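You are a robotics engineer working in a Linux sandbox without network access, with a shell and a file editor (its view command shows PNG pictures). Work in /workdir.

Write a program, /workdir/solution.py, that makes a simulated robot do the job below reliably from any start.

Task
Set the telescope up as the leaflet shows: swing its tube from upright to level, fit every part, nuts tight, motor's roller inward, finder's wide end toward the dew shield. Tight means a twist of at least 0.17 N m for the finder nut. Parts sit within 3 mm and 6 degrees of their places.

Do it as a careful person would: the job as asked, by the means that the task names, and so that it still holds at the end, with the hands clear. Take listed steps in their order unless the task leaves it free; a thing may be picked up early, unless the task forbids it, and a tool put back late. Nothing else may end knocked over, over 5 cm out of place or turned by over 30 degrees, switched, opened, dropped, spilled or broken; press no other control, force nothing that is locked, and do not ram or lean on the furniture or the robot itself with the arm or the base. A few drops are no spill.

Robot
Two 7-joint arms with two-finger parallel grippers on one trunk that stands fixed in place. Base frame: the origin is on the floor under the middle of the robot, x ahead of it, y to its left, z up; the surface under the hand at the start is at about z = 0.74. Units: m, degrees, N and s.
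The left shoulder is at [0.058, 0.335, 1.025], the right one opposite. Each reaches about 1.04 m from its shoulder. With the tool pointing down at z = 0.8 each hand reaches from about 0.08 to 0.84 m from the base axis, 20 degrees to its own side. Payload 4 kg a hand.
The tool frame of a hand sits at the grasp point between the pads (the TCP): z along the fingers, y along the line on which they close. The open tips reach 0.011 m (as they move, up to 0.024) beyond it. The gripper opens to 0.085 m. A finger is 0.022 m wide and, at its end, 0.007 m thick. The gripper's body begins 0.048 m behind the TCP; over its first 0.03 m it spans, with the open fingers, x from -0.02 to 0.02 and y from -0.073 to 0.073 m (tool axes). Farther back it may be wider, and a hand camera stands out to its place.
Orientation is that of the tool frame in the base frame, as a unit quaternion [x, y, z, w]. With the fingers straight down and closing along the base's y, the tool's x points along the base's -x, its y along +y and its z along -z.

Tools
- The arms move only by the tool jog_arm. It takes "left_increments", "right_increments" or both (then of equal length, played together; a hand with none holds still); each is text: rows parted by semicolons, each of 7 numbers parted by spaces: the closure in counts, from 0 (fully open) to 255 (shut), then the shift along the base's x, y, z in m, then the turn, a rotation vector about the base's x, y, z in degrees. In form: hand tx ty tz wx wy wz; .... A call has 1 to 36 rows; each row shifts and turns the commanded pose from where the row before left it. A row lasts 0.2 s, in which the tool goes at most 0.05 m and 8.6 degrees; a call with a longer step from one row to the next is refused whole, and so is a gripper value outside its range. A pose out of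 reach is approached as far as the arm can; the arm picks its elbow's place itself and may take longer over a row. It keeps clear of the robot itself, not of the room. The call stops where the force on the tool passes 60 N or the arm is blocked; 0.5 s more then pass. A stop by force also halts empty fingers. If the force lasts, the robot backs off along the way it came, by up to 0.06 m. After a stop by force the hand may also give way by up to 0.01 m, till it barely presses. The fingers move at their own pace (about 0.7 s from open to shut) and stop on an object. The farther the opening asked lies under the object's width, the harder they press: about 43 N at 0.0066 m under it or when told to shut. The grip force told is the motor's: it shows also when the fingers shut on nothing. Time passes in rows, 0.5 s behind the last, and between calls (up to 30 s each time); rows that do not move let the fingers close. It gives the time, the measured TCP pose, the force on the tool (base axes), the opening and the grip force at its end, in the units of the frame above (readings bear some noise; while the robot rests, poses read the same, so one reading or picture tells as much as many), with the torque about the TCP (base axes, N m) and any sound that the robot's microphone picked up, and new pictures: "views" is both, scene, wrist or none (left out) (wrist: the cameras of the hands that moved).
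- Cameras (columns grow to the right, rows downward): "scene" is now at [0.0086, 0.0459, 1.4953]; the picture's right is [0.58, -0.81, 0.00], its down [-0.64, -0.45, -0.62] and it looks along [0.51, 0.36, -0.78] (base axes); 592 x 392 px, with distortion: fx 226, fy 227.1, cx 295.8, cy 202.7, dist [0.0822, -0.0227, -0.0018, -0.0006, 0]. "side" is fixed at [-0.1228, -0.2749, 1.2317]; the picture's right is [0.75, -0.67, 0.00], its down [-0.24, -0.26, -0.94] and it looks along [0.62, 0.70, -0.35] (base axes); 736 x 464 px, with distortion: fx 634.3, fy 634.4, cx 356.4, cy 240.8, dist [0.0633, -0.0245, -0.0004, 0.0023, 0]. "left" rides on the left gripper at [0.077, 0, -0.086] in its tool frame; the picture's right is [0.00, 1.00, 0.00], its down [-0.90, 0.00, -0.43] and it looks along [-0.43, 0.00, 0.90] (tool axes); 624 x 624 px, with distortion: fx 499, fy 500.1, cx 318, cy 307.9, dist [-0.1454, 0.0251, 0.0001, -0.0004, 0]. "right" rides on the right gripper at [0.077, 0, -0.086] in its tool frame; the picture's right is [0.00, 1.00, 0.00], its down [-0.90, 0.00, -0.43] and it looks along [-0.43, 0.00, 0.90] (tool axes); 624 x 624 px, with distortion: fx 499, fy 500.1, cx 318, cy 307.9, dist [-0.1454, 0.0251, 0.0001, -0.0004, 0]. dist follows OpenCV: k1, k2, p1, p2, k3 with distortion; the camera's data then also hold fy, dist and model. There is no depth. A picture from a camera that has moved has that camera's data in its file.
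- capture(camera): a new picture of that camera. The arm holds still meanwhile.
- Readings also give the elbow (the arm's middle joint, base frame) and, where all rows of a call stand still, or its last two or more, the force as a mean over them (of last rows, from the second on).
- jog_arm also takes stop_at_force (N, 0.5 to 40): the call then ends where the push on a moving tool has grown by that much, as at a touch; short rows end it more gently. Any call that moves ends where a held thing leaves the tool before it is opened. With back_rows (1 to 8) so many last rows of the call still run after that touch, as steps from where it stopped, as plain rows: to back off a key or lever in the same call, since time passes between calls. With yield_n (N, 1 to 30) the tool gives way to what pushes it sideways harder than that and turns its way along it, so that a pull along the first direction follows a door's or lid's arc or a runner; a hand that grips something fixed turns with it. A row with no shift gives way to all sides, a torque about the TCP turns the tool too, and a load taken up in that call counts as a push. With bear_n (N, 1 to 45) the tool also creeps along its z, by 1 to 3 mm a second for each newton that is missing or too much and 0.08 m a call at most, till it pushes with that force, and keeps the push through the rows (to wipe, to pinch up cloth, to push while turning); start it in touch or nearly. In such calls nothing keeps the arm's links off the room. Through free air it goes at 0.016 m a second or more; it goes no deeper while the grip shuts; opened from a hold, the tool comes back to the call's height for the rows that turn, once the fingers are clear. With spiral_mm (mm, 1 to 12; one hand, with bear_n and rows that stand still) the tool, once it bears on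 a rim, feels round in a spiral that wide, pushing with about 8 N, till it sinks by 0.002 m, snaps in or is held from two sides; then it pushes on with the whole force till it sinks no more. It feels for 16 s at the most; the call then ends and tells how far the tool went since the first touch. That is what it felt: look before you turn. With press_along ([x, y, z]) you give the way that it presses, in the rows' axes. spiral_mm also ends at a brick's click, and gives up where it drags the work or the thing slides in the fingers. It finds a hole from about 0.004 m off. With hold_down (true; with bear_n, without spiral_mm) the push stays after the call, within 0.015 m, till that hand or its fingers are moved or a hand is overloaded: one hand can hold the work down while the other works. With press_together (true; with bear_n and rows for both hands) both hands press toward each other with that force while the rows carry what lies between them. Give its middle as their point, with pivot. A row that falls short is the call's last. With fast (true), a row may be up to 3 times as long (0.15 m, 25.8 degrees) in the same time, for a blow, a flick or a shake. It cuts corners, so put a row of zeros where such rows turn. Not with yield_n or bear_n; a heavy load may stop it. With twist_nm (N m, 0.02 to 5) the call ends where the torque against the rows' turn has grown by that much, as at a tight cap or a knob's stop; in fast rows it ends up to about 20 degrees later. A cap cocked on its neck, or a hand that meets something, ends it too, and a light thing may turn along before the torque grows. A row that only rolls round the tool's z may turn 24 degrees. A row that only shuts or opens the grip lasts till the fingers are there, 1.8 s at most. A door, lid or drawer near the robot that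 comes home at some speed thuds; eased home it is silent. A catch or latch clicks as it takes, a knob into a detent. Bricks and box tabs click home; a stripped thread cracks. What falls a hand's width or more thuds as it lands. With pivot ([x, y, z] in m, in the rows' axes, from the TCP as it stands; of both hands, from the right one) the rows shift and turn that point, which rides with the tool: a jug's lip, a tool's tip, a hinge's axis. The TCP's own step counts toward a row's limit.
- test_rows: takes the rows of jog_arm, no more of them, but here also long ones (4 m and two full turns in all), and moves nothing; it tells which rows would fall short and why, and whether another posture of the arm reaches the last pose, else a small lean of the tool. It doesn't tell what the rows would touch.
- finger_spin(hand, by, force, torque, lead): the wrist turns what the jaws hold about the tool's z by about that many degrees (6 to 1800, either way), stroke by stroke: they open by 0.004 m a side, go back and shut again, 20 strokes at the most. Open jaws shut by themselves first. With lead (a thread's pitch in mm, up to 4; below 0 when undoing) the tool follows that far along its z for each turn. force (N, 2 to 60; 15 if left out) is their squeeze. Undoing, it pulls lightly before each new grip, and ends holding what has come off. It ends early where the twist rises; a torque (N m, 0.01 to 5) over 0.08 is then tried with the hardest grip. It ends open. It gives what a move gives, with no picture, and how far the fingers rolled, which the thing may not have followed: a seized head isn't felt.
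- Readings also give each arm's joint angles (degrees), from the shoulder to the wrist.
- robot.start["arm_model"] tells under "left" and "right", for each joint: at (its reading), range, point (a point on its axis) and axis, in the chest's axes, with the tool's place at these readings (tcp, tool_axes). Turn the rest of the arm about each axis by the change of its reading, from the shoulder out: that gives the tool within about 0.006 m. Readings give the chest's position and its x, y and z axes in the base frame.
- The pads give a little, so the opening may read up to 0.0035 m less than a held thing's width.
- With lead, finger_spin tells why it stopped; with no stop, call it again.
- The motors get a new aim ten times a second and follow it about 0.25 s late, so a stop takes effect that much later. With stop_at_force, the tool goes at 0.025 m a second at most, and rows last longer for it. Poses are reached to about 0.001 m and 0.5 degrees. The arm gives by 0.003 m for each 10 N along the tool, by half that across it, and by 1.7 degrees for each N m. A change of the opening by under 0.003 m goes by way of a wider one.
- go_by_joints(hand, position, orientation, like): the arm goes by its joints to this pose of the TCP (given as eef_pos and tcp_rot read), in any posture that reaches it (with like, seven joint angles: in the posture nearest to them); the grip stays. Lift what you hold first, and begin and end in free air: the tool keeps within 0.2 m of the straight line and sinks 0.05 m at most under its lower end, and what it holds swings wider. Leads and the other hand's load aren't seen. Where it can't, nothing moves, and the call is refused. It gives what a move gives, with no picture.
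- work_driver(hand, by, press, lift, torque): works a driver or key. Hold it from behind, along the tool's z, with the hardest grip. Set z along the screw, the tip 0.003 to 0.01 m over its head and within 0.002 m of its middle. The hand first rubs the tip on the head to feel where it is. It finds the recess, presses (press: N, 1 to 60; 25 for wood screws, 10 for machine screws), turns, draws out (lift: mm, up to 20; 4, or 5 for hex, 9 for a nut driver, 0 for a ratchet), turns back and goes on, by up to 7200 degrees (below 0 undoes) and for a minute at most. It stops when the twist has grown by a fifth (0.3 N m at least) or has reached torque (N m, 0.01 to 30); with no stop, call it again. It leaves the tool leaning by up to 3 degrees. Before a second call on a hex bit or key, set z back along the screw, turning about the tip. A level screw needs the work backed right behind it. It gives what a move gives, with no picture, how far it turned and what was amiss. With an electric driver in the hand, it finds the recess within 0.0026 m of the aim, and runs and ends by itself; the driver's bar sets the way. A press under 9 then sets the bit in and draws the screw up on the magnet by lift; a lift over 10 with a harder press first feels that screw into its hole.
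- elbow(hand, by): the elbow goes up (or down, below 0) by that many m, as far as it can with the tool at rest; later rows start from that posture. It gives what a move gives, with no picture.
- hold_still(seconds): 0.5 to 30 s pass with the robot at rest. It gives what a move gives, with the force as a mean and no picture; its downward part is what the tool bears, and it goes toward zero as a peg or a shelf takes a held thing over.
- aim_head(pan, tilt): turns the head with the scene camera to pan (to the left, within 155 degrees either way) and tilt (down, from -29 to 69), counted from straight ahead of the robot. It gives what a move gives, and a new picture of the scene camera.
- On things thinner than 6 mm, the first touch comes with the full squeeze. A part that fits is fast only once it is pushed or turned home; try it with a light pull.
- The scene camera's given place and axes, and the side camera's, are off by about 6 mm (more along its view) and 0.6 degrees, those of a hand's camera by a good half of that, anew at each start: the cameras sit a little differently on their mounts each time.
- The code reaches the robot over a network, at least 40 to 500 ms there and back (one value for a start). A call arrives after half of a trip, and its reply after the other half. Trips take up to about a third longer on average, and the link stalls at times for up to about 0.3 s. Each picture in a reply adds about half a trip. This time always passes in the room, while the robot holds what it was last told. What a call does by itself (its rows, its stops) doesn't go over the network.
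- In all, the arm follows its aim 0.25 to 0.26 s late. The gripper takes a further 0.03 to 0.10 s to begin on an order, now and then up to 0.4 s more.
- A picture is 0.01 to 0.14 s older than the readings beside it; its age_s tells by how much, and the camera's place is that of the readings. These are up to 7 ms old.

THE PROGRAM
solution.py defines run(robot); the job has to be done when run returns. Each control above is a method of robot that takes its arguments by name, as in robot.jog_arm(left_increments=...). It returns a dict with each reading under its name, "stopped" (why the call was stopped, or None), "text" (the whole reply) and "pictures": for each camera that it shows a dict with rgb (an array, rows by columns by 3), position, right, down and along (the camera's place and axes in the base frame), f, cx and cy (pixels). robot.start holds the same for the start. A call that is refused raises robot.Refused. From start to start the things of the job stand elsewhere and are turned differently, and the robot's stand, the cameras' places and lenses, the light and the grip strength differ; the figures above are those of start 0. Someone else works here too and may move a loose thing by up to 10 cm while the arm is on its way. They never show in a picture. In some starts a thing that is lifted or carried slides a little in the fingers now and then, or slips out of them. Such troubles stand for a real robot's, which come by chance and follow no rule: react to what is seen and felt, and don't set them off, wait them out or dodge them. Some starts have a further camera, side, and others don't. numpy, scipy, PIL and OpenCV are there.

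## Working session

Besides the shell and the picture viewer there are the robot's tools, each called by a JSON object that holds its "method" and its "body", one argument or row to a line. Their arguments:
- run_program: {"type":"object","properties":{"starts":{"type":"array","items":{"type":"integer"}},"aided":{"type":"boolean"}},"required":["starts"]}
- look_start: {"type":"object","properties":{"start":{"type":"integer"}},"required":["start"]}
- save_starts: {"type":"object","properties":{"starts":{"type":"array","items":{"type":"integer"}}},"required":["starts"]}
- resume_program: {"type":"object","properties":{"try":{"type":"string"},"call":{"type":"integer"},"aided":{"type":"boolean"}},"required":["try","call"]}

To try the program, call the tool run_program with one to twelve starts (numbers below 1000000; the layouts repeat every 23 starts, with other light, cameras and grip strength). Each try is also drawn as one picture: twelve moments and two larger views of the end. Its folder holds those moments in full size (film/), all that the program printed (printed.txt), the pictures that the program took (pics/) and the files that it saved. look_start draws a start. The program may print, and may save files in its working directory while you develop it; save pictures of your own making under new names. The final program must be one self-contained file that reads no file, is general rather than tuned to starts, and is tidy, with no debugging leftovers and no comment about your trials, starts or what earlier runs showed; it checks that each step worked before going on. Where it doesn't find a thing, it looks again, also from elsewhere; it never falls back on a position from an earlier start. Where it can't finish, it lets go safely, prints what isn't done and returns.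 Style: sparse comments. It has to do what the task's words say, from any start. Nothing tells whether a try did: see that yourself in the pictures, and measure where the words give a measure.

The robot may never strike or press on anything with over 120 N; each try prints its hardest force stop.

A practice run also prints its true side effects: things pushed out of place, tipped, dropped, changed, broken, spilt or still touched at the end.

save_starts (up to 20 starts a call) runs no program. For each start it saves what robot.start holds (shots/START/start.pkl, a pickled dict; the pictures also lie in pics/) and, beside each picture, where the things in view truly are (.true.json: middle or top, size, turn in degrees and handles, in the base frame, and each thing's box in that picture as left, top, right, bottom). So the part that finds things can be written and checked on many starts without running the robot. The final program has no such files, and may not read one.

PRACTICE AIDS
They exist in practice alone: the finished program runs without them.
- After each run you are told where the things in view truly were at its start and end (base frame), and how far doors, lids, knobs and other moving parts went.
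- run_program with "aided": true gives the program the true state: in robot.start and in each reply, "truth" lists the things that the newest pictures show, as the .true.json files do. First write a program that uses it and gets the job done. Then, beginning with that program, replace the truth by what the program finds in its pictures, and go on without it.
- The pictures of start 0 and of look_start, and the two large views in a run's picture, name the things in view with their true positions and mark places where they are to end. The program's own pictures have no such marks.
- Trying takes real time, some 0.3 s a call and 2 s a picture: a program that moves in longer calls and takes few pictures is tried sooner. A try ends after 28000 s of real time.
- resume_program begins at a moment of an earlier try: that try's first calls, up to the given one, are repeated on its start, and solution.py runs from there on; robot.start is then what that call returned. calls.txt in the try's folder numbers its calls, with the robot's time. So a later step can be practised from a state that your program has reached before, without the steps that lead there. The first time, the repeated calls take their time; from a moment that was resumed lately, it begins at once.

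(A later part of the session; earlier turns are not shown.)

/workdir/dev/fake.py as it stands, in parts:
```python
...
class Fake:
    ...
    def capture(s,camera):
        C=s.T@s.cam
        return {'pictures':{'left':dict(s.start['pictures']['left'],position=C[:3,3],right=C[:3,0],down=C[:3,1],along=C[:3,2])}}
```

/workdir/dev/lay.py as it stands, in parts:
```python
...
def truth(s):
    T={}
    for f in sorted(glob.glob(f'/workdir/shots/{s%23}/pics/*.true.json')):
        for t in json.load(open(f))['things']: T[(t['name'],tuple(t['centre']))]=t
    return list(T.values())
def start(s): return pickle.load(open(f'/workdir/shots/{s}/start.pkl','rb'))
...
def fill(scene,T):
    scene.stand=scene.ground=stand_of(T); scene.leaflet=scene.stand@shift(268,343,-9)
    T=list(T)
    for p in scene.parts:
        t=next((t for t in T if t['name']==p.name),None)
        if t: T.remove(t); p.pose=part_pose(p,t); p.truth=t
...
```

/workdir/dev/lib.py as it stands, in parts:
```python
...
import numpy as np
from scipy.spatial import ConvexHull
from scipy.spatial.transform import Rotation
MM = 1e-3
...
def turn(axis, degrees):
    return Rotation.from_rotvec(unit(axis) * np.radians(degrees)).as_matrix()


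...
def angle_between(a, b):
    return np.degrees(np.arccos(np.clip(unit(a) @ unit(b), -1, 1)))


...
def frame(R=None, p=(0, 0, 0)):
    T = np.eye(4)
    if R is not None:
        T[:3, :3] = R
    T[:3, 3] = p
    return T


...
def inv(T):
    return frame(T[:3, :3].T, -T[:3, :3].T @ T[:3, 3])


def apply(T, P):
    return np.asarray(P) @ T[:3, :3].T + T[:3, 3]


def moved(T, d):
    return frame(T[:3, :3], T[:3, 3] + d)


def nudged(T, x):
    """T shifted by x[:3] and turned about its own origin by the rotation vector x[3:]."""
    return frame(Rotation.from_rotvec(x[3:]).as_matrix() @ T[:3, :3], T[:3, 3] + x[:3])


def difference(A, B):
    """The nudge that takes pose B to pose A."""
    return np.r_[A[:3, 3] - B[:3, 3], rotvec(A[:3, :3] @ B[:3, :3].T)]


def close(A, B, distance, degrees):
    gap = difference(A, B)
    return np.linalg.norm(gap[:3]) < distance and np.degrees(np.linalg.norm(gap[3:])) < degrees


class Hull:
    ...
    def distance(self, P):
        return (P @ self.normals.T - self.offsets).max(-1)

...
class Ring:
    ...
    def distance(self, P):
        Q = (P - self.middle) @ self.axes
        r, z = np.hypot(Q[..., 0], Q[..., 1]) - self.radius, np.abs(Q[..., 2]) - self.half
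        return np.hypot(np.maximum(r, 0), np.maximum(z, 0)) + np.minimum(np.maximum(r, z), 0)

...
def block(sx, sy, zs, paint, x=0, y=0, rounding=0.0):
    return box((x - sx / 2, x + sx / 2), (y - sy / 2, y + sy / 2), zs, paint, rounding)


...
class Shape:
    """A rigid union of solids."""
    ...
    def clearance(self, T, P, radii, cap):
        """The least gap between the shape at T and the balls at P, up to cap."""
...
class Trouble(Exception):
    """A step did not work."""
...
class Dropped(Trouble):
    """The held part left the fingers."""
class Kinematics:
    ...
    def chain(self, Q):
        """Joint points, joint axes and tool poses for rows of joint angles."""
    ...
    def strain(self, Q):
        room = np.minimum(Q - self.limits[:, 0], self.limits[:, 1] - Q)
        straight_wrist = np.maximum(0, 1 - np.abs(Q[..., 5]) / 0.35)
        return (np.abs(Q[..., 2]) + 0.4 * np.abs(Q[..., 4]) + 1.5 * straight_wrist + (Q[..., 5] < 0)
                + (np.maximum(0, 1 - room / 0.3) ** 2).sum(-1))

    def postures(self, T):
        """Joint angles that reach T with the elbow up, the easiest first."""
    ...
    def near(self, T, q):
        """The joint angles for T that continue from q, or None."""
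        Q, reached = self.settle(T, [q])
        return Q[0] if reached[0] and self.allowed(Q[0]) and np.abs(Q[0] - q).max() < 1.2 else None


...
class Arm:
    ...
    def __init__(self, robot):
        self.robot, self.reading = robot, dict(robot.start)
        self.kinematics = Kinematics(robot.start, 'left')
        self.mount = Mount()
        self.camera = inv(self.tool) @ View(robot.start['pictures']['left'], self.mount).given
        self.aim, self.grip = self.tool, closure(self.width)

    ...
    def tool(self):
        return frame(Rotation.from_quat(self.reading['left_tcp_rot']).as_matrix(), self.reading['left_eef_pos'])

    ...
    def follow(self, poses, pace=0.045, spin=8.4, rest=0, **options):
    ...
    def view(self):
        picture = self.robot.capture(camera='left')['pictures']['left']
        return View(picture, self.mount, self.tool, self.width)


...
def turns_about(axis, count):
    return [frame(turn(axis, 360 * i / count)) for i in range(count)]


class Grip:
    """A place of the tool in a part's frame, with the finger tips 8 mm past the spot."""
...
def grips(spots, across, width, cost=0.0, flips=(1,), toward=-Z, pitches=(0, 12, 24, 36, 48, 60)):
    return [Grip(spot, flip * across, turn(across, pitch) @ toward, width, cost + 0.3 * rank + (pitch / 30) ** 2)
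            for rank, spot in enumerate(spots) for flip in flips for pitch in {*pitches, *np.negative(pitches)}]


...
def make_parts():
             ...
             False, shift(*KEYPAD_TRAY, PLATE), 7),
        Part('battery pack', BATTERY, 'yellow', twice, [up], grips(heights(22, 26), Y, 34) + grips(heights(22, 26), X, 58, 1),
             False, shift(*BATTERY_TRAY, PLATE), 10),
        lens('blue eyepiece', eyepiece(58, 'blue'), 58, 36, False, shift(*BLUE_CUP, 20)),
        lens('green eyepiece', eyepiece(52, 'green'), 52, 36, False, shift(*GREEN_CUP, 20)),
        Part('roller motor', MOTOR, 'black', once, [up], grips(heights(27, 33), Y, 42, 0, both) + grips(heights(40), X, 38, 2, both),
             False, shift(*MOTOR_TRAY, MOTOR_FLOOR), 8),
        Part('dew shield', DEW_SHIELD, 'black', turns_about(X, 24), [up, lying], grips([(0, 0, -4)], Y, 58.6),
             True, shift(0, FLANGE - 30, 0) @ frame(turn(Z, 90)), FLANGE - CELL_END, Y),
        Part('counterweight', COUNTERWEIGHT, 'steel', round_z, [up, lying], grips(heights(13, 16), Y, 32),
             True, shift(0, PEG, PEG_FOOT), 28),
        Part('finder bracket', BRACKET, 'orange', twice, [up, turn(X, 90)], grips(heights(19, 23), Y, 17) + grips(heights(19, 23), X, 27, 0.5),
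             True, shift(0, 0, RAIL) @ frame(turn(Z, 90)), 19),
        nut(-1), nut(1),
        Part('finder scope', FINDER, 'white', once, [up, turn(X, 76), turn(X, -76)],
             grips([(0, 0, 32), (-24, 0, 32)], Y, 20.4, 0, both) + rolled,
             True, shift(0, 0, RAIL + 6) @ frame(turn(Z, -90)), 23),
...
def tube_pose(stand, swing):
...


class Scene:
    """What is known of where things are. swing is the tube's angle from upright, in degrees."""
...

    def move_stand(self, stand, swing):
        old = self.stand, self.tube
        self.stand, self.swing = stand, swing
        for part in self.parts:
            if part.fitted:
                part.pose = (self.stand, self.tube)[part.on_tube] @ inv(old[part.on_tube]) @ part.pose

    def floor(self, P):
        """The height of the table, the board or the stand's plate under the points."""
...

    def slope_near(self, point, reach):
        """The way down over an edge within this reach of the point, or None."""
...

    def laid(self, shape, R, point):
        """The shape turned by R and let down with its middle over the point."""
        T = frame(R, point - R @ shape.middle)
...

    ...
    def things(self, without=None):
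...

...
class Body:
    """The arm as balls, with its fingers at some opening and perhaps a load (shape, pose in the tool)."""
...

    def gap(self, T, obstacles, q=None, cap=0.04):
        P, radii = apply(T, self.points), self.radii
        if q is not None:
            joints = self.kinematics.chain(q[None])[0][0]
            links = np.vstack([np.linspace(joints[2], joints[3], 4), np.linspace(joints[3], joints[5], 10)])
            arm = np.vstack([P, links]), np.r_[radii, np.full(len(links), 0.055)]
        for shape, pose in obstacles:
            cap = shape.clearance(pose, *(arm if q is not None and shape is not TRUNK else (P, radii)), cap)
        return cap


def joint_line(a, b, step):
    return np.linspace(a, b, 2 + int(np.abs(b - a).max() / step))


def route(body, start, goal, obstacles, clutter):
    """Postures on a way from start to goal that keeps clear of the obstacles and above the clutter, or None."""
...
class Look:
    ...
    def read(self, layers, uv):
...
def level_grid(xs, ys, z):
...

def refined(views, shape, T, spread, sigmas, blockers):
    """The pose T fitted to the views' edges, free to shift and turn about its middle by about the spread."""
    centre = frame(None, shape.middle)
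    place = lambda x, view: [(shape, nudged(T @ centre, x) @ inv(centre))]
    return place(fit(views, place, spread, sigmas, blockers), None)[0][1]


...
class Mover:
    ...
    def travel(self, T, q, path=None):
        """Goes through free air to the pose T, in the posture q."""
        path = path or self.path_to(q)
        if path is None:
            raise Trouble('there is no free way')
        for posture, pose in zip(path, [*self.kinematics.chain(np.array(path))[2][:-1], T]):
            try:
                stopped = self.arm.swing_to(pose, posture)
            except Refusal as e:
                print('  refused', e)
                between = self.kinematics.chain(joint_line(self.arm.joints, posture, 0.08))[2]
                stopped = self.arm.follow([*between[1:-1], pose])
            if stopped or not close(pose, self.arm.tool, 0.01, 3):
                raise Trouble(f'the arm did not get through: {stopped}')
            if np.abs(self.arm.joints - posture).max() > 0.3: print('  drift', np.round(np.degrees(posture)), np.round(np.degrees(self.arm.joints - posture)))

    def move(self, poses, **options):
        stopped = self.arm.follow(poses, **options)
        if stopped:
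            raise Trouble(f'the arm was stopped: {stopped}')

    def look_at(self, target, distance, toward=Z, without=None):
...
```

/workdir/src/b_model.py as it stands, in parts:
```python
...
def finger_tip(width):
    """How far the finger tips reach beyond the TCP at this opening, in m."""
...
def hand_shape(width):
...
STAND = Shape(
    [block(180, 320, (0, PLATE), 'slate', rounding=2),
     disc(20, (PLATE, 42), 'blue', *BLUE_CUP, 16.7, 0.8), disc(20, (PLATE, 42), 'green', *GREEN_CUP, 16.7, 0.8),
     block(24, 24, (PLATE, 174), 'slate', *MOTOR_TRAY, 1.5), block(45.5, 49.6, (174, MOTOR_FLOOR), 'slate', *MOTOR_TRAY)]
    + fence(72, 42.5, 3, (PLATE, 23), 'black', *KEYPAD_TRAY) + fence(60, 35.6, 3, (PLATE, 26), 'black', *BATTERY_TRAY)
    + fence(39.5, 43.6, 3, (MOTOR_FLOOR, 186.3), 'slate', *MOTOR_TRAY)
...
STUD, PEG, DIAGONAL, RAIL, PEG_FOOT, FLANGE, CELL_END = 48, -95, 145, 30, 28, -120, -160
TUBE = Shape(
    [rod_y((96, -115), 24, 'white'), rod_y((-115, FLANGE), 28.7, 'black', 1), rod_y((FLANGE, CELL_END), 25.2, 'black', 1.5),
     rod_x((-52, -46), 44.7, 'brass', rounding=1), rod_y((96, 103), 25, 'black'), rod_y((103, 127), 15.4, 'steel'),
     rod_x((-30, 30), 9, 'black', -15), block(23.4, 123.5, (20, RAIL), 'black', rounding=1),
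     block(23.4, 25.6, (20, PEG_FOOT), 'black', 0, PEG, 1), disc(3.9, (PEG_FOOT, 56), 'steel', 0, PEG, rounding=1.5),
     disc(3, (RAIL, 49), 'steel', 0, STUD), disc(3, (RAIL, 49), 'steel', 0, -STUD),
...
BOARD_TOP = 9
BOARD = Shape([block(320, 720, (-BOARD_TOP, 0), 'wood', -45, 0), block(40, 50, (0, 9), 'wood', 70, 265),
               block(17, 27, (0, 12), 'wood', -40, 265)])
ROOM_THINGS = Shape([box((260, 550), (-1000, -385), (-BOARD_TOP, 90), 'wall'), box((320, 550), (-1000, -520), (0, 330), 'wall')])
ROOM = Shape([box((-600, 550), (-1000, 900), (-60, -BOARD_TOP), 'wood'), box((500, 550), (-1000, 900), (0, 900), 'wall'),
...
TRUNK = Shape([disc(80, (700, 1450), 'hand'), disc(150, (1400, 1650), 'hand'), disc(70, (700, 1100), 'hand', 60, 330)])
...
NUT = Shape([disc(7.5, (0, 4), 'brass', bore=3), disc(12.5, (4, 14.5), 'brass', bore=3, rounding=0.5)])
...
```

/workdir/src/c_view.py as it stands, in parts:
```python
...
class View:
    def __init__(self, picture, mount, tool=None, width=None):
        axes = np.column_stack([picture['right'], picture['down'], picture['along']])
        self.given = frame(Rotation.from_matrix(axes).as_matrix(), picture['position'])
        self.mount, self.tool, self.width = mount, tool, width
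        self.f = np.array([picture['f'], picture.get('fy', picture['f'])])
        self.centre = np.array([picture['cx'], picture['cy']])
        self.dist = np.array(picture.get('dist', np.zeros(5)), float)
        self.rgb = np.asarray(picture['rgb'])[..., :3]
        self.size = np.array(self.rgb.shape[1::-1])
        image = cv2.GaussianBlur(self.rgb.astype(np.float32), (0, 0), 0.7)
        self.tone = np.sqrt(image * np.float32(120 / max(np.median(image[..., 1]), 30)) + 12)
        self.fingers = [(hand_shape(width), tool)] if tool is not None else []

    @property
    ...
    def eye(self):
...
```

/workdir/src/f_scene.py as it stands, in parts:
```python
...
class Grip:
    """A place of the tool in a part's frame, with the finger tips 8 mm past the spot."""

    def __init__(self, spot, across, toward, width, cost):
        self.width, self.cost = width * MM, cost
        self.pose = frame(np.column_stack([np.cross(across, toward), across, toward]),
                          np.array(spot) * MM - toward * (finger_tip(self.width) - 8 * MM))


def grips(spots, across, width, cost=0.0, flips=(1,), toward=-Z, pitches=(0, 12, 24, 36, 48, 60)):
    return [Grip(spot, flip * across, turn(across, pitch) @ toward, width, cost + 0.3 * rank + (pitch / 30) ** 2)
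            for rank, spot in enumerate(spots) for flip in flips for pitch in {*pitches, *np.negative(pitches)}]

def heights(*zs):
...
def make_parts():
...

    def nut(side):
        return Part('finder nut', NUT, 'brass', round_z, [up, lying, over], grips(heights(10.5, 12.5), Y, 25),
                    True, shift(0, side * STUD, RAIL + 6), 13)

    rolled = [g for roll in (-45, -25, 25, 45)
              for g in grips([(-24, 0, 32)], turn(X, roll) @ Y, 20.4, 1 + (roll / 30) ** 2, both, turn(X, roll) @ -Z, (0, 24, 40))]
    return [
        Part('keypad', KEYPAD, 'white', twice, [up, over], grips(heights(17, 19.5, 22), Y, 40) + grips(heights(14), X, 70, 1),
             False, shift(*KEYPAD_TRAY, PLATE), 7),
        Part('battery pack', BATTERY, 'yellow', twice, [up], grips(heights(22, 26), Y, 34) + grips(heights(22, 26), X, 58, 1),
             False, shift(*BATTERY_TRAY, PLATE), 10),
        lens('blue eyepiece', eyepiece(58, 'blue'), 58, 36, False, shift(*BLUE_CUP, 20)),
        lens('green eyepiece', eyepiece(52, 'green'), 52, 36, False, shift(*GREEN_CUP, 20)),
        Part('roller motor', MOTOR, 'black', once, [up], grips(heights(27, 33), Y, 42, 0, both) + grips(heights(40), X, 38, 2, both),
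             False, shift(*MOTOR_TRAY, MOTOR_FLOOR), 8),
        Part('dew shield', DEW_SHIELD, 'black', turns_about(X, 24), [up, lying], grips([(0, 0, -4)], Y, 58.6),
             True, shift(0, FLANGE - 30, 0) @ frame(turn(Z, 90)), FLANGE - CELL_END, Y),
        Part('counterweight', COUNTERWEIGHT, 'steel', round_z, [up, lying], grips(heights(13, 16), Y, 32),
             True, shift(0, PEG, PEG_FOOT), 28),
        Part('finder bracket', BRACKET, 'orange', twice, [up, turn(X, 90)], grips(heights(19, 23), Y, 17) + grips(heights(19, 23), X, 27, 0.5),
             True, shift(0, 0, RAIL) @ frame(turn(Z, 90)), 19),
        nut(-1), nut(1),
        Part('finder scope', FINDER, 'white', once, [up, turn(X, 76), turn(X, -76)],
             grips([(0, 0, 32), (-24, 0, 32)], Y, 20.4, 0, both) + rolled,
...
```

View /workdir/start0/pics/000_scene.png

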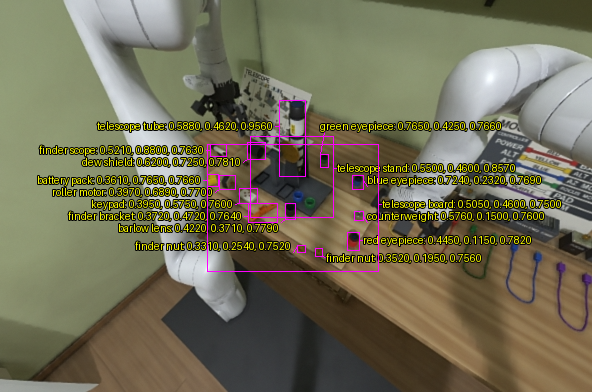

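View /workdir/start0/pics/000_side.png

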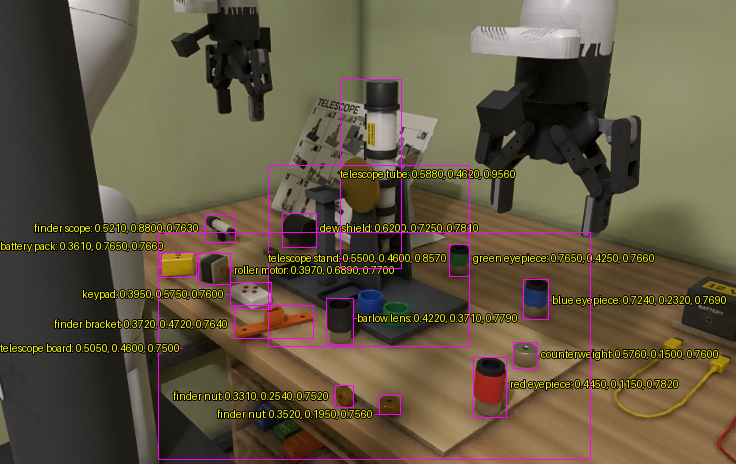

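```bash
cd /workdir && python3 - <<'E'
import re
p='src/e_arm.py'; s=open(p).read()
s=s.replace("""        self.camera = inv(self.tool) @ View(robot.start['pictures']['left'], self.mount).given
""","""        self.cameras = [inv(self.tool) @ View(robot.start['pictures']['left'], self.mount).given]
        self.camera = self.cameras[0]
""")
s=s.replace("""        picture = self.robot.capture(camera='left')['pictures']['left']
        return View(picture, self.mount, self.tool, self.width)
""","""        view = View(self.robot.capture(camera='left')['pictures']['left'], self.mount)
        self.cameras.append(inv(self.tool) @ view.given)
        self.camera = nudged(self.camera, np.median([difference(T, self.camera) for T in self.cameras], 0))
        view.tool = view.given @ inv(self.camera)
        view.fingers = [(hand_shape(self.width), view.tool)]
        log('pic', len(self.cameras) - 1, 'w', self.width, level=2)  #DEV
        return view
""")
open(p,'w').write(s)
p='src/c_view.py'; s=open(p).read()
s=s.replace("def __init__(self, picture, mount, tool=None, width=None):","def __init__(self, picture, mount):")
s=s.replace("self.mount, self.tool, self.width = mount, tool, width","self.mount, self.tool, self.fingers = mount, None, []")
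s=s.replace("        self.fingers = [(hand_shape(width), tool)] if tool is not None else []\n","")
open(p,'w').write(s)
p='src/h_find.py'; s=open(p).read()
s=s.replace('''def refined(views, shape, T, spread, sigmas, blockers):
    """The pose T fitted to the views' edges, free to shift and turn about its middle by about the spread."""
    centre = frame(None, shape.middle)
    place = lambda x, view: [(shape, nudged(T @ centre, x) @ inv(centre))]
''','''def refined(views, shape, T, spread, sigmas, blockers, axes=None):
    """The pose T fitted to the views' edges, free to shift and turn about its middle by about the spread."""
    centre = frame(axes, apply(T, shape.middle))
    local = inv(centre) @ T
    place = lambda x, view: [(shape, centre @ nudged(np.eye(4), x) @ local)]
''')
open(p,'w').write(s)
p='src/k_robot.py'; s=open(p).read()
s=s.replace("""            except Refusal as e:
                print('  refused', e)
""","""            except Refusal:
                log('refused')  #DEV
""")
s=s.replace("""            if stopped or not close(pose, self.arm.tool, 0.01, 3):
                raise Trouble(f'the arm did not get through: {stopped}')
            if np.abs(self.arm.joints - posture).max() > 0.3: print('  drift', np.round(np.degrees(posture)), np.round(np.degrees(self.arm.joints - posture)))
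""","""            self.check_load()
            if stopped or not close(pose, self.arm.tool, 0.01, 3):
                raise Trouble(f'the arm did not get through: {stopped}')
            if np.abs(self.arm.joints - posture).max() > 0.4: log('drift', np.degrees(posture), np.degrees(self.arm.joints - posture))  #DEV
""")
s=s.replace("""    def move(self, poses, **options):
        stopped = self.arm.follow(poses, **options)
        if stopped:
            raise Trouble(f'the arm was stopped: {stopped}')
""","""    def check_load(self):
        if self.held and self.arm.width < self.held.width - 6 * MM:
            part, self.held = self.held.part, None
            part.pose = self.scene.laid(part.shape, np.eye(3), self.arm.tool[:3, 3])
            raise Dropped(f'the {part.name} slipped out of the fingers')

    def move(self, poses, **options):
        stopped = self.feel(poses, **options)
        if stopped:
            raise Trouble(f'the arm was stopped: {stopped}')

    def feel(self, poses, **options):
        \"\"\"Like move, but returns why it was stopped.\"\"\"
        stopped = self.arm.follow(poses, **options)
        self.check_load()
        return stopped
""")
open(p,'w').write(s)
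E
cat > dev/build.py <<'E'
import sys,glob
args=[a for a in sys.argv[1:] if a!='final']; final='final' in sys.argv
files=sorted(glob.glob('/workdir/src/[a-y]_*.py'))
src=''.join(open(f).read() for f in files)
LOG=open('/workdir/dev/log.py').read()
open('/workdir/dev/lib.py','w').write("import os; os.environ['OMP_NUM_THREADS']=os.environ['OPENBLAS_NUM_THREADS']='1'\n"+src+LOG)
if final: src=''.join(l for l in src.splitlines(True) if '#DEV' not in l)
else: src+=LOG
open('/workdir/solution.py','w').write(src+''.join('\n\n'+open(f).read() for f in args))
E
cat > dev/log.py <<'E'


import time as _time, io as _io
LOGS = []; CLOCK = [None]
def _fmt(a):
    if isinstance(a, np.ndarray): return '[' + ' '.join(f'{v:.1f}' for v in a.ravel()) + ']'
    if isinstance(a, (float, np.floating)): return f'{a:.3g}'
    return str(a)
def log(*args, level=1):
    t = CLOCK[0].reading.get('time_s', 0) if CLOCK[0] else 0
    line = f'{t:5.0f} ' + '  ' * level + ' '.join(_fmt(a) for a in args)
    LOGS.append(line)
    try:
        with open('log.txt', 'a') as f: f.write(line + '\n')
    except Exception: pass
    if level == 0: print(line)
def mmdeg(x): return np.r_[x[:3] * 1000, np.degrees(x[3:])]
E
cat > src/m_ways.py <<'E'


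# ---------------------------------------------------------------- ways to take and to put a part

BACK, LIFT, HOVER = 0.085, 0.06, 0.03


class Way:
    """A way for the tool to a pose: from the pose `before`, which it reaches in the posture `joints`."""

    def __init__(self, cost, pose, before, joints, opening):
        self.cost, self.pose, self.before, self.joints, self.opening = cost, pose, before, joints, opening


def backed(T, distance):
    return moved(T, -distance * T[:3, 2])


def lean_of(T):
    return angle_between(T[:3, 2], -Z)


def cheapest(ways):
    return min(filter(None, ways), key=lambda way: way.cost, default=None)


def passage(kinematics, poses, obstacles, body):
    """(strain, first posture) of the easiest way to pass through the poses, or None."""
    for first in kinematics.postures(poses[0])[:3]:
        Q = [first]
        for T in poses[1:]:
            Q.append(kinematics.near(T, Q[-1]))
            if Q[-1] is None:
                break
        else:
            if all(body.link_gap(q, obstacles) > 0.02 for q in Q[::2]):
                return kinematics.strain(np.array(Q)).max(), first
    return None


def least_gap(stops, obstacles, needed):
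    gap = 8 * MM
    for body, T in stops:
        gap = body.gap(T, obstacles, cap=gap)
        if gap < needed:
            break
    return gap


def way_to_take(kinematics, scene, part, T, width):
    """The way to close the fingers on the part at the tool pose T, or None."""
    if lean_of(T) > 64 or abs(T[2, 1]) > max(0.14, min(0.5, np.hypot(*part.pose[2, :2]) * (part.pose[2, 2] > 0.7))):
        return None
    obstacles, shut = scene.obstacles(part), Body(kinematics, width)
    for spare, cost in ((0.024, 0), (0.012, 0.5)):
        opening = min(width + spare, 0.085)
        body = Body(kinematics, opening)
        stops = [(shut, T), (body, T), (body, backed(T, 0.025)), (body, backed(T, 0.055)), (body, backed(T, BACK)),
                 (shut, moved(T, LIFT * Z))]
        gap = least_gap(stops, obstacles, 1.5 * MM)
        if gap > 1.5 * MM and least_gap(stops[1:3], [(part.shape, part.pose)], 2 * MM) > 2 * MM:
            found = passage(kinematics, [backed(T, BACK), T, moved(T, LIFT * Z)], obstacles, body)
            return found and Way(cost + found[0] + (lean_of(T) / 40) ** 2 + 1 - gap / (8 * MM), T, backed(T, BACK), found[1], opening)
    return None


def way_to_put(kinematics, scene, part, goal, hold, width, way, entry):
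    """The way to bring the part, held at `hold` in the tool, along `way` to the goal and to leave it; or None."""
    T = goal @ inv(hold)
    if lean_of(T) > 64:
        return None
    obstacles, before = scene.obstacles(part), moved(T, -way * (entry + HOVER))
    shut, body = Body(kinematics, width), Body(kinematics, width + 0.010)
    stops = [(shut, T), (body, T), (shut, moved(T, -way * entry)), (body, backed(T, 0.03)), (body, backed(T, BACK)),
             (Body(kinematics, width, (part.shape, hold)), before)]
    gap = least_gap(stops, obstacles, 1.5 * MM)
    found = gap > 1.5 * MM and passage(kinematics, [before, T, backed(T, BACK)], obstacles, body)
    return found and Way(found[0] + 1 - gap / (8 * MM), T, before, found[1], width + 0.010) or None


def way_to_seat(kinematics, scene, part, hold, width):
    seat, way = scene.seat(part), scene.way_in(part)
    if part.shape is NUT and (lean_of(inv(hold)) > 4 or np.hypot(*apply(hold, 9 * MM * Z)[:2]) > 1.5 * MM):
        return None
    return cheapest(way_to_put(kinematics, scene, part, seat @ T, hold, width, way, part.entry) for T in part.turns)


def free_spots(scene, part, near, count):
    """Level places on the board or the table with room round them, the best first."""
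    P = apply(scene.ground, level_grid((-170, 200), (-480, 480), 0)[::4, ::4].reshape(-1, 3))
    P[:, 2] = scene.floor(P)
    room = np.full(len(P), 0.11 + part.shape.reach)
    for shape, T in scene.things(part) + [(CRADLES, scene.ground)]:
        room = np.minimum(room, cKDTree(apply(T, shape.points)[:, :2]).query(P[:, :2])[0])
    cost, spots = np.linalg.norm(P - near, axis=1) - 4 * room, []
    for i in np.argsort(cost):
        if (len(spots) < count and room[i] > part.shape.reach + 0.025 and P[i, 2] < scene.ground[2, 3] + MM
                and scene.slope_near(P[i], part.shape.reach + 0.012) is None
                and all(np.linalg.norm(P[i] - spot) > 0.07 for spot in spots)):
            spots.append(P[i])
    return spots


def way_to_rest(kinematics, scene, part, hold, width, rest, spots):
    """The way to set the held part down on a free spot, lying as `rest` says."""
    own = [T[:3, :3] for T in part.turns]
    own = max(own, key=lambda R: -(rest @ R @ hold[:3, :3].T)[2, 2] - abs((rest @ R @ hold[:3, :3].T)[2, 1]))
    for spot in spots:
        goals = [scene.laid(part.shape, T[:3, :3] @ rest @ own, spot) for T in turns_about(Z, 12)]
        way = cheapest(way_to_put(kinematics, scene, part, goal, hold, width, -Z, 0) for goal in goals)
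        if way:
            return way
    return None


def best_grip(kinematics, scene, part, onward):
    """(grip, way to take the part) that costs least together with the way onward(grip); None if there is none."""
    best, least = None, np.inf
    for grip in part.grips:
        if grip.cost + 0.25 > least:
            break
        take = cheapest(way_to_take(kinematics, scene, part, part.pose @ T @ grip.pose, grip.width) for T in part.turns)
        put = take and grip.cost + take.cost < least and onward(grip)
        if put and grip.cost + take.cost + put.cost < least:
            best, least = (grip, take), grip.cost + take.cost + put.cost
    return best


def way_to_swing(kinematics, scene):
    """The way to grip the tube's front end from which the hand can follow it down to level."""
    width, ways = 50.4 * MM, []
    obstacles = [thing for thing in scene.obstacles() if thing[0] is not TUBE]
    shut, body = Body(kinematics, width), Body(kinematics, width + 0.024)
    tubes = [tube_pose(scene.stand, swing) for swing in np.linspace(scene.swing, 90, 7)]
    for roll, pitch in itertools.product(range(0, 360, 15), (-75, -60, -45, -30, 30, 45, 60, 75)):
        across = turn(Y, roll) @ X
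        grip = Grip((0, -142, 0), across, turn(across, pitch) @ Y, width / MM, 0).pose
        arc = [tube @ grip for tube in tubes]
        poses = [backed(arc[0], 0.06)] + arc + [backed(arc[-1], 0.06)]
        if max(map(lean_of, arc)) < 85 and body.gap(grip, [(TUBE, np.eye(4))]) > 3 * MM and shut.gap(grip, [(TUBE, np.eye(4))]) > -2 * MM:
            found = passage(kinematics, poses, obstacles, body)
            if found and least_gap([(body, T) for T in poses], obstacles, 7 * MM) > 7 * MM:
                ways.append(Way(found[0] + (max(map(lean_of, arc)) / 60) ** 2, arc[0], poses[0], found[1], width + 0.024))
    return cheapest(ways)
E
python3 - <<'E'
p='/workdir/src/g_plan.py'; s=open(p).read()
old=s[s.index("    def gap(self"):s.index("def joint_line")]
new='''    def gap(self, T, obstacles, q=None, cap=0.04):
        P = apply(T, self.points)
        for shape, pose in obstacles:
            cap = shape.clearance(pose, P, self.radii, cap)
        return cap if q is None else self.link_gap(q, obstacles, cap)

    def link_gap(self, q, obstacles, cap=0.04):
        joints = self.kinematics.chain(q[None])[0][0]
        P = np.vstack([np.linspace(joints[2], joints[3], 4), np.linspace(joints[3], joints[5], 10)])
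        for shape, pose in obstacles:
            if shape is not TRUNK:
                cap = shape.clearance(pose, P, np.full(len(P), 0.055), cap)
        return cap


'''
s=s.replace(old,new); open(p,'w').write(s)
p='/workdir/src/a_geom.py'; s=open(p).read()
s=s.replace("import ConvexHull","import ConvexHull, cKDTree"); open(p,'w').write(s)
p='/workdir/src/b_model.py'; s=open(p).read()
s=s.replace('''BOARD = Shape([block(320, 720, (-BOARD_TOP, 0), 'wood', -45, 0), block(40, 50, (0, 9), 'wood', 70, 265),
               block(17, 27, (0, 12), 'wood', -40, 265)])
''','''CRADLES = Shape([block(40, 50, (0, 9), 'wood', 70, 265), block(17, 27, (0, 12), 'wood', -40, 265)])
BOARD = Shape([block(320, 720, (-BOARD_TOP, 0), 'wood', -45, 0)] + CRADLES.solids)
'''); open(p,'w').write(s)
p='/workdir/src/f_scene.py'; s=open(p).read()
s=s.replace('''    def move_stand(self''','''    def way_in(self, part):
        return (self.tube if part.on_tube else self.stand)[:3, :3] @ part.way

    def move_stand(self''')
s=s.replace("FLANGE - CELL_END, Y)","FLANGE - CELL_END, Y)"); open(p,'w').write(s)
E
grep -n "FLANGE" src/*.py | cut -c1-150; python3 dev/build.py; cat > dev/t_ways.py <<'E'
import sys,time
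from lay import *
for s in [int(a) for a in sys.argv[1:]] or range(23):
    k=Kinematics(start(s),'left'); sc=Scene(); fill(sc,truth(s)); out=[]; t0=time.time()
    for i,p in enumerate(sc.parts):
        if i==4:
            w=way_to_swing(k,sc); out.append('SW:'+(f'{w.cost:.1f}' if w else 'NONE')); sc.move_stand(sc.stand,90)
        if p.pose is None: p.pose=sc.seat(p); p.fitted=True; out.append('?'); continue
        res={}
        def onward(g):
            res[g]=way_to_seat(k,sc,p,inv(g.pose),g.width); return res[g]
        b=best_grip(k,sc,p,onward); tag=''
        if b is None:
            spots=free_spots(sc,p,p.middle,4)
            def onward(g):
                res[g]=way_to_rest(k,sc,p,inv(g.pose),g.width,p.rests[0],spots); return res[g]
            b=best_grip(k,sc,p,onward); tag='R'
        out.append(p.name[:2]+p.name.split()[-1][0]+':'+(f'{tag}{b[0].cost+b[1].cost+res[b[0]].cost:.1f}'+(f'/{lean_of(b[1].pose):.0f}/{lean_of(res[b[0]].pose):.0f}' if lean_of(b[1].pose)+lean_of(res[b[0]].pose)>1 else '') if b else 'NONE'))
        p.pose=sc.seat(p); p.fitted=True
    print(s,*out,f'{time.time()-t0:.0f}s',flush=True)
E
cd dev && timeout 550 python3 t_ways.py 0 7
```

```text
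src/b_model.py:61:STUD, PEG, DIAGONAL, RAIL, PEG_FOOT, FLANGE, CELL_END = 48, -95, 145, 30, 28, -120, -160
src/b_model.py:63:    [rod_y((96, -115), 24, 'white'), rod_y((-115, FLANGE), 28.7, 'black', 1), rod_y((FLANGE, CELL_END), 25.2, 'black', 1.5),
src/f_scene.py:69:             True, shift(0, FLANGE - 30, 0) @ frame(turn(Z, 90)), FLANGE - CELL_END, Y),
0 kek:R0.0 bap:1.9/12/12 ble:0.4/12/12 gre:0.6/12/12 SW:1.2 rom:0.4 des:NONE coc:0.3 fib:0.0 fin:NONE fin:1.4 fis:2.1/12/12 bal:0.3/12/12 ree:0.3/12/12 16s
7 kek:R0.0 bap:1.9/12/12 ble:0.4/12/12 gre:0.8/12/12 SW:2.1 rom:0.4 des:NONE coc:1.2/12/12 fib:0.5 fin:2.4 fin:1.3 fis:3.6/36/36 bal:4.3/42/48 ree:0.4/12/12 20s
```

```bash
cd /workdir/dev && cat > /tmp/t.py <<'E'
import sys; sys.path.insert(0,'/workdir/dev')
from lay import *
s=0;k=Kinematics(start(s),'left'); sc=Scene(); fill(sc,truth(s)); p=sc.parts[5]
print(p.pose,p.truth)
g=p.grips[0]; T=p.pose@g.pose; print(T)
for sh,P in sc.obstacles(p)+[(p.shape,p.pose)]:
    print(sh.paints[0],[round(Body(k,w).gap(T,[(sh,P)])*1000,1) for w in (0.0586,0.082)],end='; ')
print(way_to_take(k,sc,p,T,g.width))
E
python3 /tmp/t.py
```

```text
[[ 1.57102109e-12 -1.00000000e+00  0.00000000e+00  6.20000000e-01]
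 [ 1.00000000e+00  1.57102109e-12  0.00000000e+00  7.25000000e-01]
 [ 0.00000000e+00  0.00000000e+00  1.00000000e+00  7.81000000e-01]
 [ 0.00000000e+00  0.00000000e+00  0.00000000e+00  1.00000000e+00]] {'name': 'dew shield', 'centre': [0.62, 0.725, 0.781], 'size': [0.059, 0.059, 0.06], 'yaw': -4.0, 'tilt': 90, 'foot_top_z': [0.752, 0.811], 'box': [282, 213, 316, 247]}
[[-1.57102109e-12 -1.00000000e+00  0.00000000e+00  6.20000000e-01]
 [-1.00000000e+00  1.57102109e-12  0.00000000e+00  7.25000000e-01]
 [ 0.00000000e+00  0.00000000e+00 -1.00000000e+00  7.88233672e-01]
 [ 0.00000000e+00  0.00000000e+00  0.00000000e+00  1.00000000e+00]]
slate [40.0, 40.0]; white [40.0, 40.0]; paper [40.0, 40.0]; white [40.0, 40.0]; yellow [40.0, 40.0]; steel [40.0, 40.0]; steel [40.0, 40.0]; black [40.0, 40.0]; steel [40.0, 40.0]; orange [40.0, 40.0]; brass [40.0, 40.0]; brass [40.0, 40.0]; black [40.0, 40.0]; steel [40.0, 40.0]; steel [40.0, 40.0]; wood [np.float64(11.1), np.float64(21.0)]; wood [np.float64(29.1), np.float64(36.0)]; hand [40.0, 40.0]; black [np.float64(0.2), np.float64(11.7)]; <lib.Way object at 0x7f53faee8ad0>
```

```bash
cd /workdir/dev && cat > /tmp/t.py <<'E'
import sys; sys.path.insert(0,'/workdir/dev')
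from lay import *
s=0;k=Kinematics(start(s),'left'); sc=Scene(); fill(sc,truth(s)); p=sc.parts[5]; sc.swing=90
g=p.grips[0]; print(g.cost, way_to_take(k,sc,p,p.pose@g.pose,g.width))
T=sc.seat(p)@g.pose; print(T.round(3))
for sh,P in sc.obstacles(p):
    r=[round(Body(k,w).gap(T,[(sh,P)])*1000,1) for w in (0.0586,0.068)]
    if r[0]<40: print(sh.paints[0],r,end='; ')
print(Body(k,g.width,(p.shape,inv(g.pose))).gap(moved(T,-0.07*Y),sc.obstacles(p)), p.entry)
print(way_to_put(k,sc,p,sc.seat(p),inv(g.pose),g.width,Y,p.entry))
E
python3 /tmp/t.py
```

```text
0.0 None
[[-0.    -1.     0.     0.59 ]
 [-1.     0.     0.     0.31 ]
 [ 0.     0.    -1.     0.956]
 [ 0.     0.     0.     1.   ]]
white [np.float64(4.3), np.float64(8.8)]; 0.030278870520445218 0.04
<lib.Way object at 0x7f148d4e4ad0>
```

```bash
cd /workdir && python3 - <<'E'
p='/workdir/src/f_scene.py'; s=open(p).read()
s=s.replace('''    """A place of the tool in a part's frame, with the finger tips 8 mm past the spot."""

    def __init__(self, spot, across, toward, width, cost):
        self.width, self.cost = width * MM, cost
        self.pose = frame(np.column_stack([np.cross(across, toward), across, toward]),
                          np.array(spot) * MM - toward * (finger_tip(self.width) - 8 * MM))


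def grips(spots, across, width, cost=0.0, flips=(1,), toward=-Z, pitches=(0, 12, 24, 36, 48, 60)):
    return [Grip(spot, flip * across, turn(across, pitch) @ toward, width, cost + 0.3 * rank + (pitch / 30) ** 2)
''','''    """A place of the tool in a part's frame, with the finger tips some mm past the spot."""

    def __init__(self, spot, across, toward, width, cost=0.0, past=8):
        self.width, self.cost = width * MM, cost
        self.pose = frame(np.column_stack([np.cross(across, toward), across, toward]),
                          np.array(spot) * MM - toward * (finger_tip(self.width) - past * MM))


def grips(spots, across, width, cost=0.0, flips=(1,), toward=-Z, pitches=(0, 12, 24, 36, 48, 60), past=8):
    return [Grip(spot, flip * across, turn(across, pitch) @ toward, width, cost + 0.3 * rank + (pitch / 30) ** 2, past)
''')
s=s.replace("grips(heights(17, 19.5, 22), Y, 40) + grips(heights(14), X, 70, 1),",
 "grips([(x, 0, z) for x in (0, 18) for z in (17, 20)], Y, 40),")
s=s.replace("grips([(0, 0, -4)], Y, 58.6),","grips([(0, 0, -4)], Y, 58.6, 0, both),")
s=s.replace("grips(heights(10.5, 12.5), Y, 25),","grips(heights(10.5, 12.5), Y, 25) + grips(heights(9.5), Y, 25, 1, past=3),")
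s=s.replace("turn(across, pitch) @ Y, width / MM, 0)","turn(across, pitch) @ Y, width / MM)")
open(p,'w').write(s)
E
python3 dev/build.py; cd dev; (timeout 570 python3 t_ways.py 0 1 2 3 4 5 6 7 8 9 10 11 > /tmp/w1.txt &) ; timeout 570 python3 t_ways.py 12 13 14 15 16 17 18 19 20 21 22 > /tmp/w2.txt; sleep 25; cat /tmp/w1.txt /tmp/w2.txt | sed 's,/12/12,*,g'
```

```text
0 kek:R0.0 bap:1.9* ble:0.4* gre:0.6* SW:1.2 rom:0.4 des:0.5 coc:0.3 fib:0.0 fin:NONE fin:1.4 fis:2.1* bal:0.3* ree:0.3* 18s
1 kek:R0.0 bap:2.0* ble:NONE gre:0.3 SW:1.2 rom:0.4 des:0.5 coc:0.3 fib:0.0 fin:NONE fin:1.2 fis:NONE bal:0.3* ree:0.3* 20s
2 kek:R0.0 bap:2.0* ble:0.4* gre:0.3 SW:1.1 rom:0.4 des:0.5 coc:0.3 fib:2.4/24/24 fin:2.3 fin:1.2 fis:1.4* bal:1.0* ree:0.3 20s
3 kek:R0.0 bap:2.2* ble:NONE gre:0.3 SW:1.0 rom:0.4 des:0.5 coc:0.3 fib:1.4* fin:R3.2* fin:1.2 fis:1.4* bal:0.0 ree:0.1 23s
4 kek:R0.0 bap:1.9* ble:0.4* gre:0.3 SW:1.1 rom:0.9* des:0.9 coc:1.5* fib:1.1* fin:R3.2* fin:3.4 fis:1.4* bal:0.0 ree:0.1 32s
5 kek:R0.0 bap:2.3* ble:0.4* gre:0.5 SW:1.2 rom:0.4 des:0.5 coc:0.8 fib:0.4* fin:1.2 fin:1.2 fis:1.8* bal:0.4* ree:0.4* 18s
6 kek:R0.6* bap:1.9* ble:0.4* gre:0.3 SW:1.6 rom:R2.0 des:0.5 coc:1.1* fib:0.6* fin:R2.6* fin:1.2 fis:1.8* bal:0.5* ree:0.5* 23s
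7 kek:R0.0 bap:1.9* ble:0.4* gre:0.8* SW:2.1 rom:0.4 des:NONE coc:1.2* fib:0.5 fin:2.4 fin:1.3 fis:3.6/36/36 bal:4.3/42/48 ree:0.4* 26s
8 kek:R0.0 bap:2.0* ble:5.1/42/48 gre:6.4/30/60 SW:1.1 rom:0.4 des:0.5 coc:0.3 fib:0.4* fin:NONE fin:R2.4* fis:2.3/24/24 bal:0.0 ree:0.3* 28s
9 kek:R0.0 bap:2.0* ble:0.4* gre:0.3 SW:1.1 rom:0.4 des:0.5 coc:0.7 fib:0.7 fin:1.2 fin:1.2 fis:1.4* bal:0.0 ree:0.4* 19s
10 kek:R0.9* bap:2.0* ble:0.4* gre:0.3 SW:1.0 rom:0.4 des:0.5 coc:0.3 fib:2.5/24/24 fin:NONE fin:1.2 fis:2.3* bal:0.0 ree:0.1 20s
12 kek:R1.4* bap:1.9* ble:0.4* gre:0.7 SW:1.2 rom:0.4 des:0.5 coc:0.3 fib:0.8 fin:1.2 fin:R4.2* fis:1.4* bal:0.4* ree:0.3 24s
13 kek:R2.5/24/24 bap:2.0* ble:0.4* gre:0.3 SW:1.0 rom:0.4 des:0.5 coc:0.3 fib:2.5/24/24 fin:1.2 fin:1.2 fis:1.3* bal:0.2 ree:0.1 19s
14 kek:R0.0 bap:2.0* ble:NONE gre:0.3 SW:1.2 rom:0.4 des:0.5 coc:0.4 fib:1.1* fin:1.2 fin:1.2 fis:2.3/24/24 bal:0.3* ree:0.3* 15s
15 kek:R0.1 bap:2.0* ble:6.0/30/60 gre:0.3 SW:1.2 rom:1.4 des:0.5 coc:0.7 fib:1.0* fin:2.5 fin:1.2 fis:1.4* bal:0.0 ree:0.3 21s
16 kek:R0.0 bap:2.1* ble:0.6* gre:0.3 SW:1.2 rom:0.4 des:0.5 coc:1.2* fib:0.0 fin:1.2 fin:1.2 fis:2.4/24/24 bal:0.3* ree:0.3* 22s
17 kek:R1.9 bap:2.0* ble:0.4* gre:0.3 SW:1.1 rom:0.4 des:0.5 coc:0.3 fib:0.0 fin:NONE fin:1.6 fis:NONE bal:0.0 ree:0.3* 22s
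18 kek:R1.8* bap:2.0* ble:0.4* gre:0.3 SW:1.6 rom:0.4 des:NONE coc:0.3 fib:0.1 fin:1.5 fin:1.9 fis:R1.7/24/24 bal:7.3/30/60 ree:0.8* 21s
19 kek:R0.6 bap:2.0* ble:0.3* gre:NONE SW:1.0 rom:0.4 des:0.5 coc:0.3 fib:0.4 fin:NONE fin:1.2 fis:1.5* bal:0.1 ree:1.2/24/24 20s
20 kek:R0.6* bap:2.0* ble:0.4* gre:1.1* SW:1.0 rom:1.8 des:0.5 coc:0.7 fib:0.0 fin:1.2 fin:1.2 fis:1.3* bal:0.0 ree:0.3* 23s
21 kek:R0.1 bap:2.0* ble:0.4* gre:0.3 SW:1.1 rom:0.4 des:1.5 coc:0.3 fib:0.5* fin:1.2 fin:R2.7* fis:1.7* bal:0.2 ree:0.3* 20s
22 kek:R0.6* bap:2.1* ble:0.4* gre:0.3 SW:1.2 rom:R0.4* des:0.5 coc:0.3 fib:0.1 fin:1.2 fin:1.2 fis:1.8* bal:0.3* ree:4.7/42/48 19s
```

```bash
cd /workdir/dev && cat > /tmp/t.py <<'E'
import sys; sys.path.insert(0,'/workdir/dev')
from lay import *
s=0;k=Kinematics(start(s),'left'); sc=Scene(); fill(sc,truth(s)); p=sc.parts[0]
def worst(T,w):
    b=Body(k,w); P=apply(inv(sc.stand)@T,b.points); r=[]
    for i,so in enumerate(STAND.solids):
        d=so.distance(P)-b.radii; r.append((d.min(),i,b.points[d.argmin()]))
    d,i,pt=min(r,key=lambda a:a[0]); return f'{d*1000:5.1f} s{i} {np.round(pt*1000)}'
for x in (0,-18,-25):
  for pitch in (0,12,24,36,48,60):
    g=Grip((x,0,20),Y,turn(Y,-pitch)@-Z,40); T=sc.seat(p)@g.pose
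    print(x,pitch,np.round(T[:3,2],1),np.round(T[:3,0],1),worst(T,0.040),'|',worst(T,0.05))
for pitch in (0,12,24,36,48,60):
    g=Grip((0,0,17),X,turn(X,pitch)@-Z,70); T=sc.seat(p)@g.pose
    print('X',pitch,np.round(T[:3,2],1),np.round(T[:3,0],1),worst(T,0.070),'|',worst(T,0.076))
E
python3 /tmp/t.py; ls ../runs/006_start0 ../runs/005_start0 | head -80 | tr '\n' ' '
```

```text
0 0 [ 0.  0. -1.] [-1.  0.  0.] -15.0 s4 [  -0.   -0. -150.] | -15.0 s4 [  -0.   -0. -150.]
0 12 [ 0.2  0.  -1. ] [-1.   0.  -0.2] -15.0 s4 [  -0.   -0. -150.] | -15.0 s4 [  -0.   -0. -150.]
0 24 [ 0.4  0.  -0.9] [-0.9  0.  -0.4]  -4.8 s3 [-20.  50. -29.] |  -5.3 s3 [-20.  51. -28.]
0 36 [ 0.6  0.  -0.8] [-0.8  0.  -0.6]   0.1 s7 [ 11. -24.  22.] |   1.1 s3 [-20.  42. -21.]
0 48 [ 0.7  0.  -0.7] [-0.7  0.  -0.7]  -0.5 s7 [ 11. -24.  22.] |   0.7 s7 [ 11. -25.  21.]
0 60 [ 0.9  0.  -0.5] [-0.5  0.  -0.9]  -0.5 s7 [ 11. -24.  22.] |   0.7 s7 [ 11. -25.  21.]
-18 0 [ 0.  0. -1.] [-1.  0.  0.] -15.0 s4 [  -0.   -0. -150.] | -15.0 s4 [  -0.   -0. -150.]
-18 12 [ 0.2  0.  -1. ] [-1.   0.  -0.2]  -8.2 s4 [  -0.   -0. -150.] |  -8.2 s4 [  -0.   -0. -150.]
-18 24 [ 0.4  0.  -0.9] [-0.9  0.  -0.4]   1.2 s7 [ 11. -24.  22.] |   2.6 s7 [ 11. -25.  21.]
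-18 36 [ 0.6  0.  -0.8] [-0.8  0.  -0.6]   0.1 s7 [ 11. -24.  22.] |   1.3 s7 [ 11. -25.  21.]
-18 48 [ 0.7  0.  -0.7] [-0.7  0.  -0.7]  -0.5 s7 [ 11. -24.  22.] |   0.7 s7 [ 11. -25.  21.]
-18 60 [ 0.9  0.  -0.5] [-0.5  0.  -0.9]  -0.5 s7 [ 11. -24.  22.] |   0.7 s7 [ 11. -25.  21.]
-25 0 [ 0.  0. -1.] [-1.  0.  0.] -15.0 s4 [  -0.   -0. -150.] | -15.0 s4 [  -0.   -0. -150.]
-25 12 [ 0.2  0.  -1. ] [-1.   0.  -0.2]  -1.2 s4 [  -0.   -0. -150.] |  -1.2 s4 [  -0.   -0. -150.]
-25 24 [ 0.4  0.  -0.9] [-0.9  0.  -0.4]   1.2 s7 [ 11. -24.  22.] |   2.6 s7 [ 11. -25.  21.]
-25 36 [ 0.6  0.  -0.8] [-0.8  0.  -0.6]   0.1 s7 [ 11. -24.  22.] |   1.3 s7 [ 11. -25.  21.]
-25 48 [ 0.7  0.  -0.7] [-0.7  0.  -0.7]  -0.5 s7 [ 11. -24.  22.] |   0.7 s7 [ 11. -25.  21.]
-25 60 [ 0.9  0.  -0.5] [-0.5  0.  -0.9]  -0.5 s7 [ 11. -24.  22.] |   0.7 s7 [ 11. -25.  21.]
X 0 [ 0.  0. -1.] [0. 1. 0.] -15.0 s4 [  -0.   -0. -150.] | -15.0 s4 [  -0.   -0. -150.]
X 12 [ 0.   0.2 -1. ] [0.  1.  0.2]  -9.3 s3 [  81.   17. -111.] |  -9.3 s3 [  81.   17. -111.]
X 24 [ 0.   0.4 -0.9] [0.  0.9 0.4] -16.0 s3 [ 99.   8. -77.] | -16.0 s3 [ 99.   8. -77.]
X 36 [ 0.   0.6 -0.8] [0.  0.8 0.6]  -5.4 s17 [-14.  49. -17.] |  -5.6 s17 [ 20.  50. -25.]
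X 48 [ 0.   0.7 -0.7] [0.  0.7 0.7]  -5.4 s17 [-14.  49. -17.] |  -5.6 s17 [ 20.  50. -25.]
X 60 [ 0.   0.9 -0.5] [0.  0.5 0.9] -11.5 s2 [-55.   0. -92.] | -11.5 s2 [-55.   0. -92.]
../runs/005_start0: calls.txt film film.png pics printed.txt solution.py v00.pkl v00.png v01.pkl v01.png v02.pkl v02.png v03.pkl v03.png v04.pkl v04.png v05.pkl v05.png v06.pkl v06.png v07.pkl v07.png v08.pkl v08.png v09.pkl v09.png v10.pkl v10.png v11.pkl v11.png v12.pkl v12.png v13.pkl v13.png v14.pkl v14.png v15.pkl v15.png v16.pkl v16.png v17.pkl v17.png  ../runs/006_start0: calls.txt f_0.pkl f_0.png f_100.pkl f_100.png f_170.pkl f_170.png f_255.pkl f_255.png film film.png g0.pkl g0.png g1_0.pkl g1_0.png g1_100.pkl g1_100.png g1_170.pkl g1_170.png g1_255.pkl g1_255.png pics printed.txt solution.py v00.pkl v00.png v01.pkl v01.png v02.pkl v02.png v03.pkl v03.png v04.pkl v04.png v05.pkl 
```

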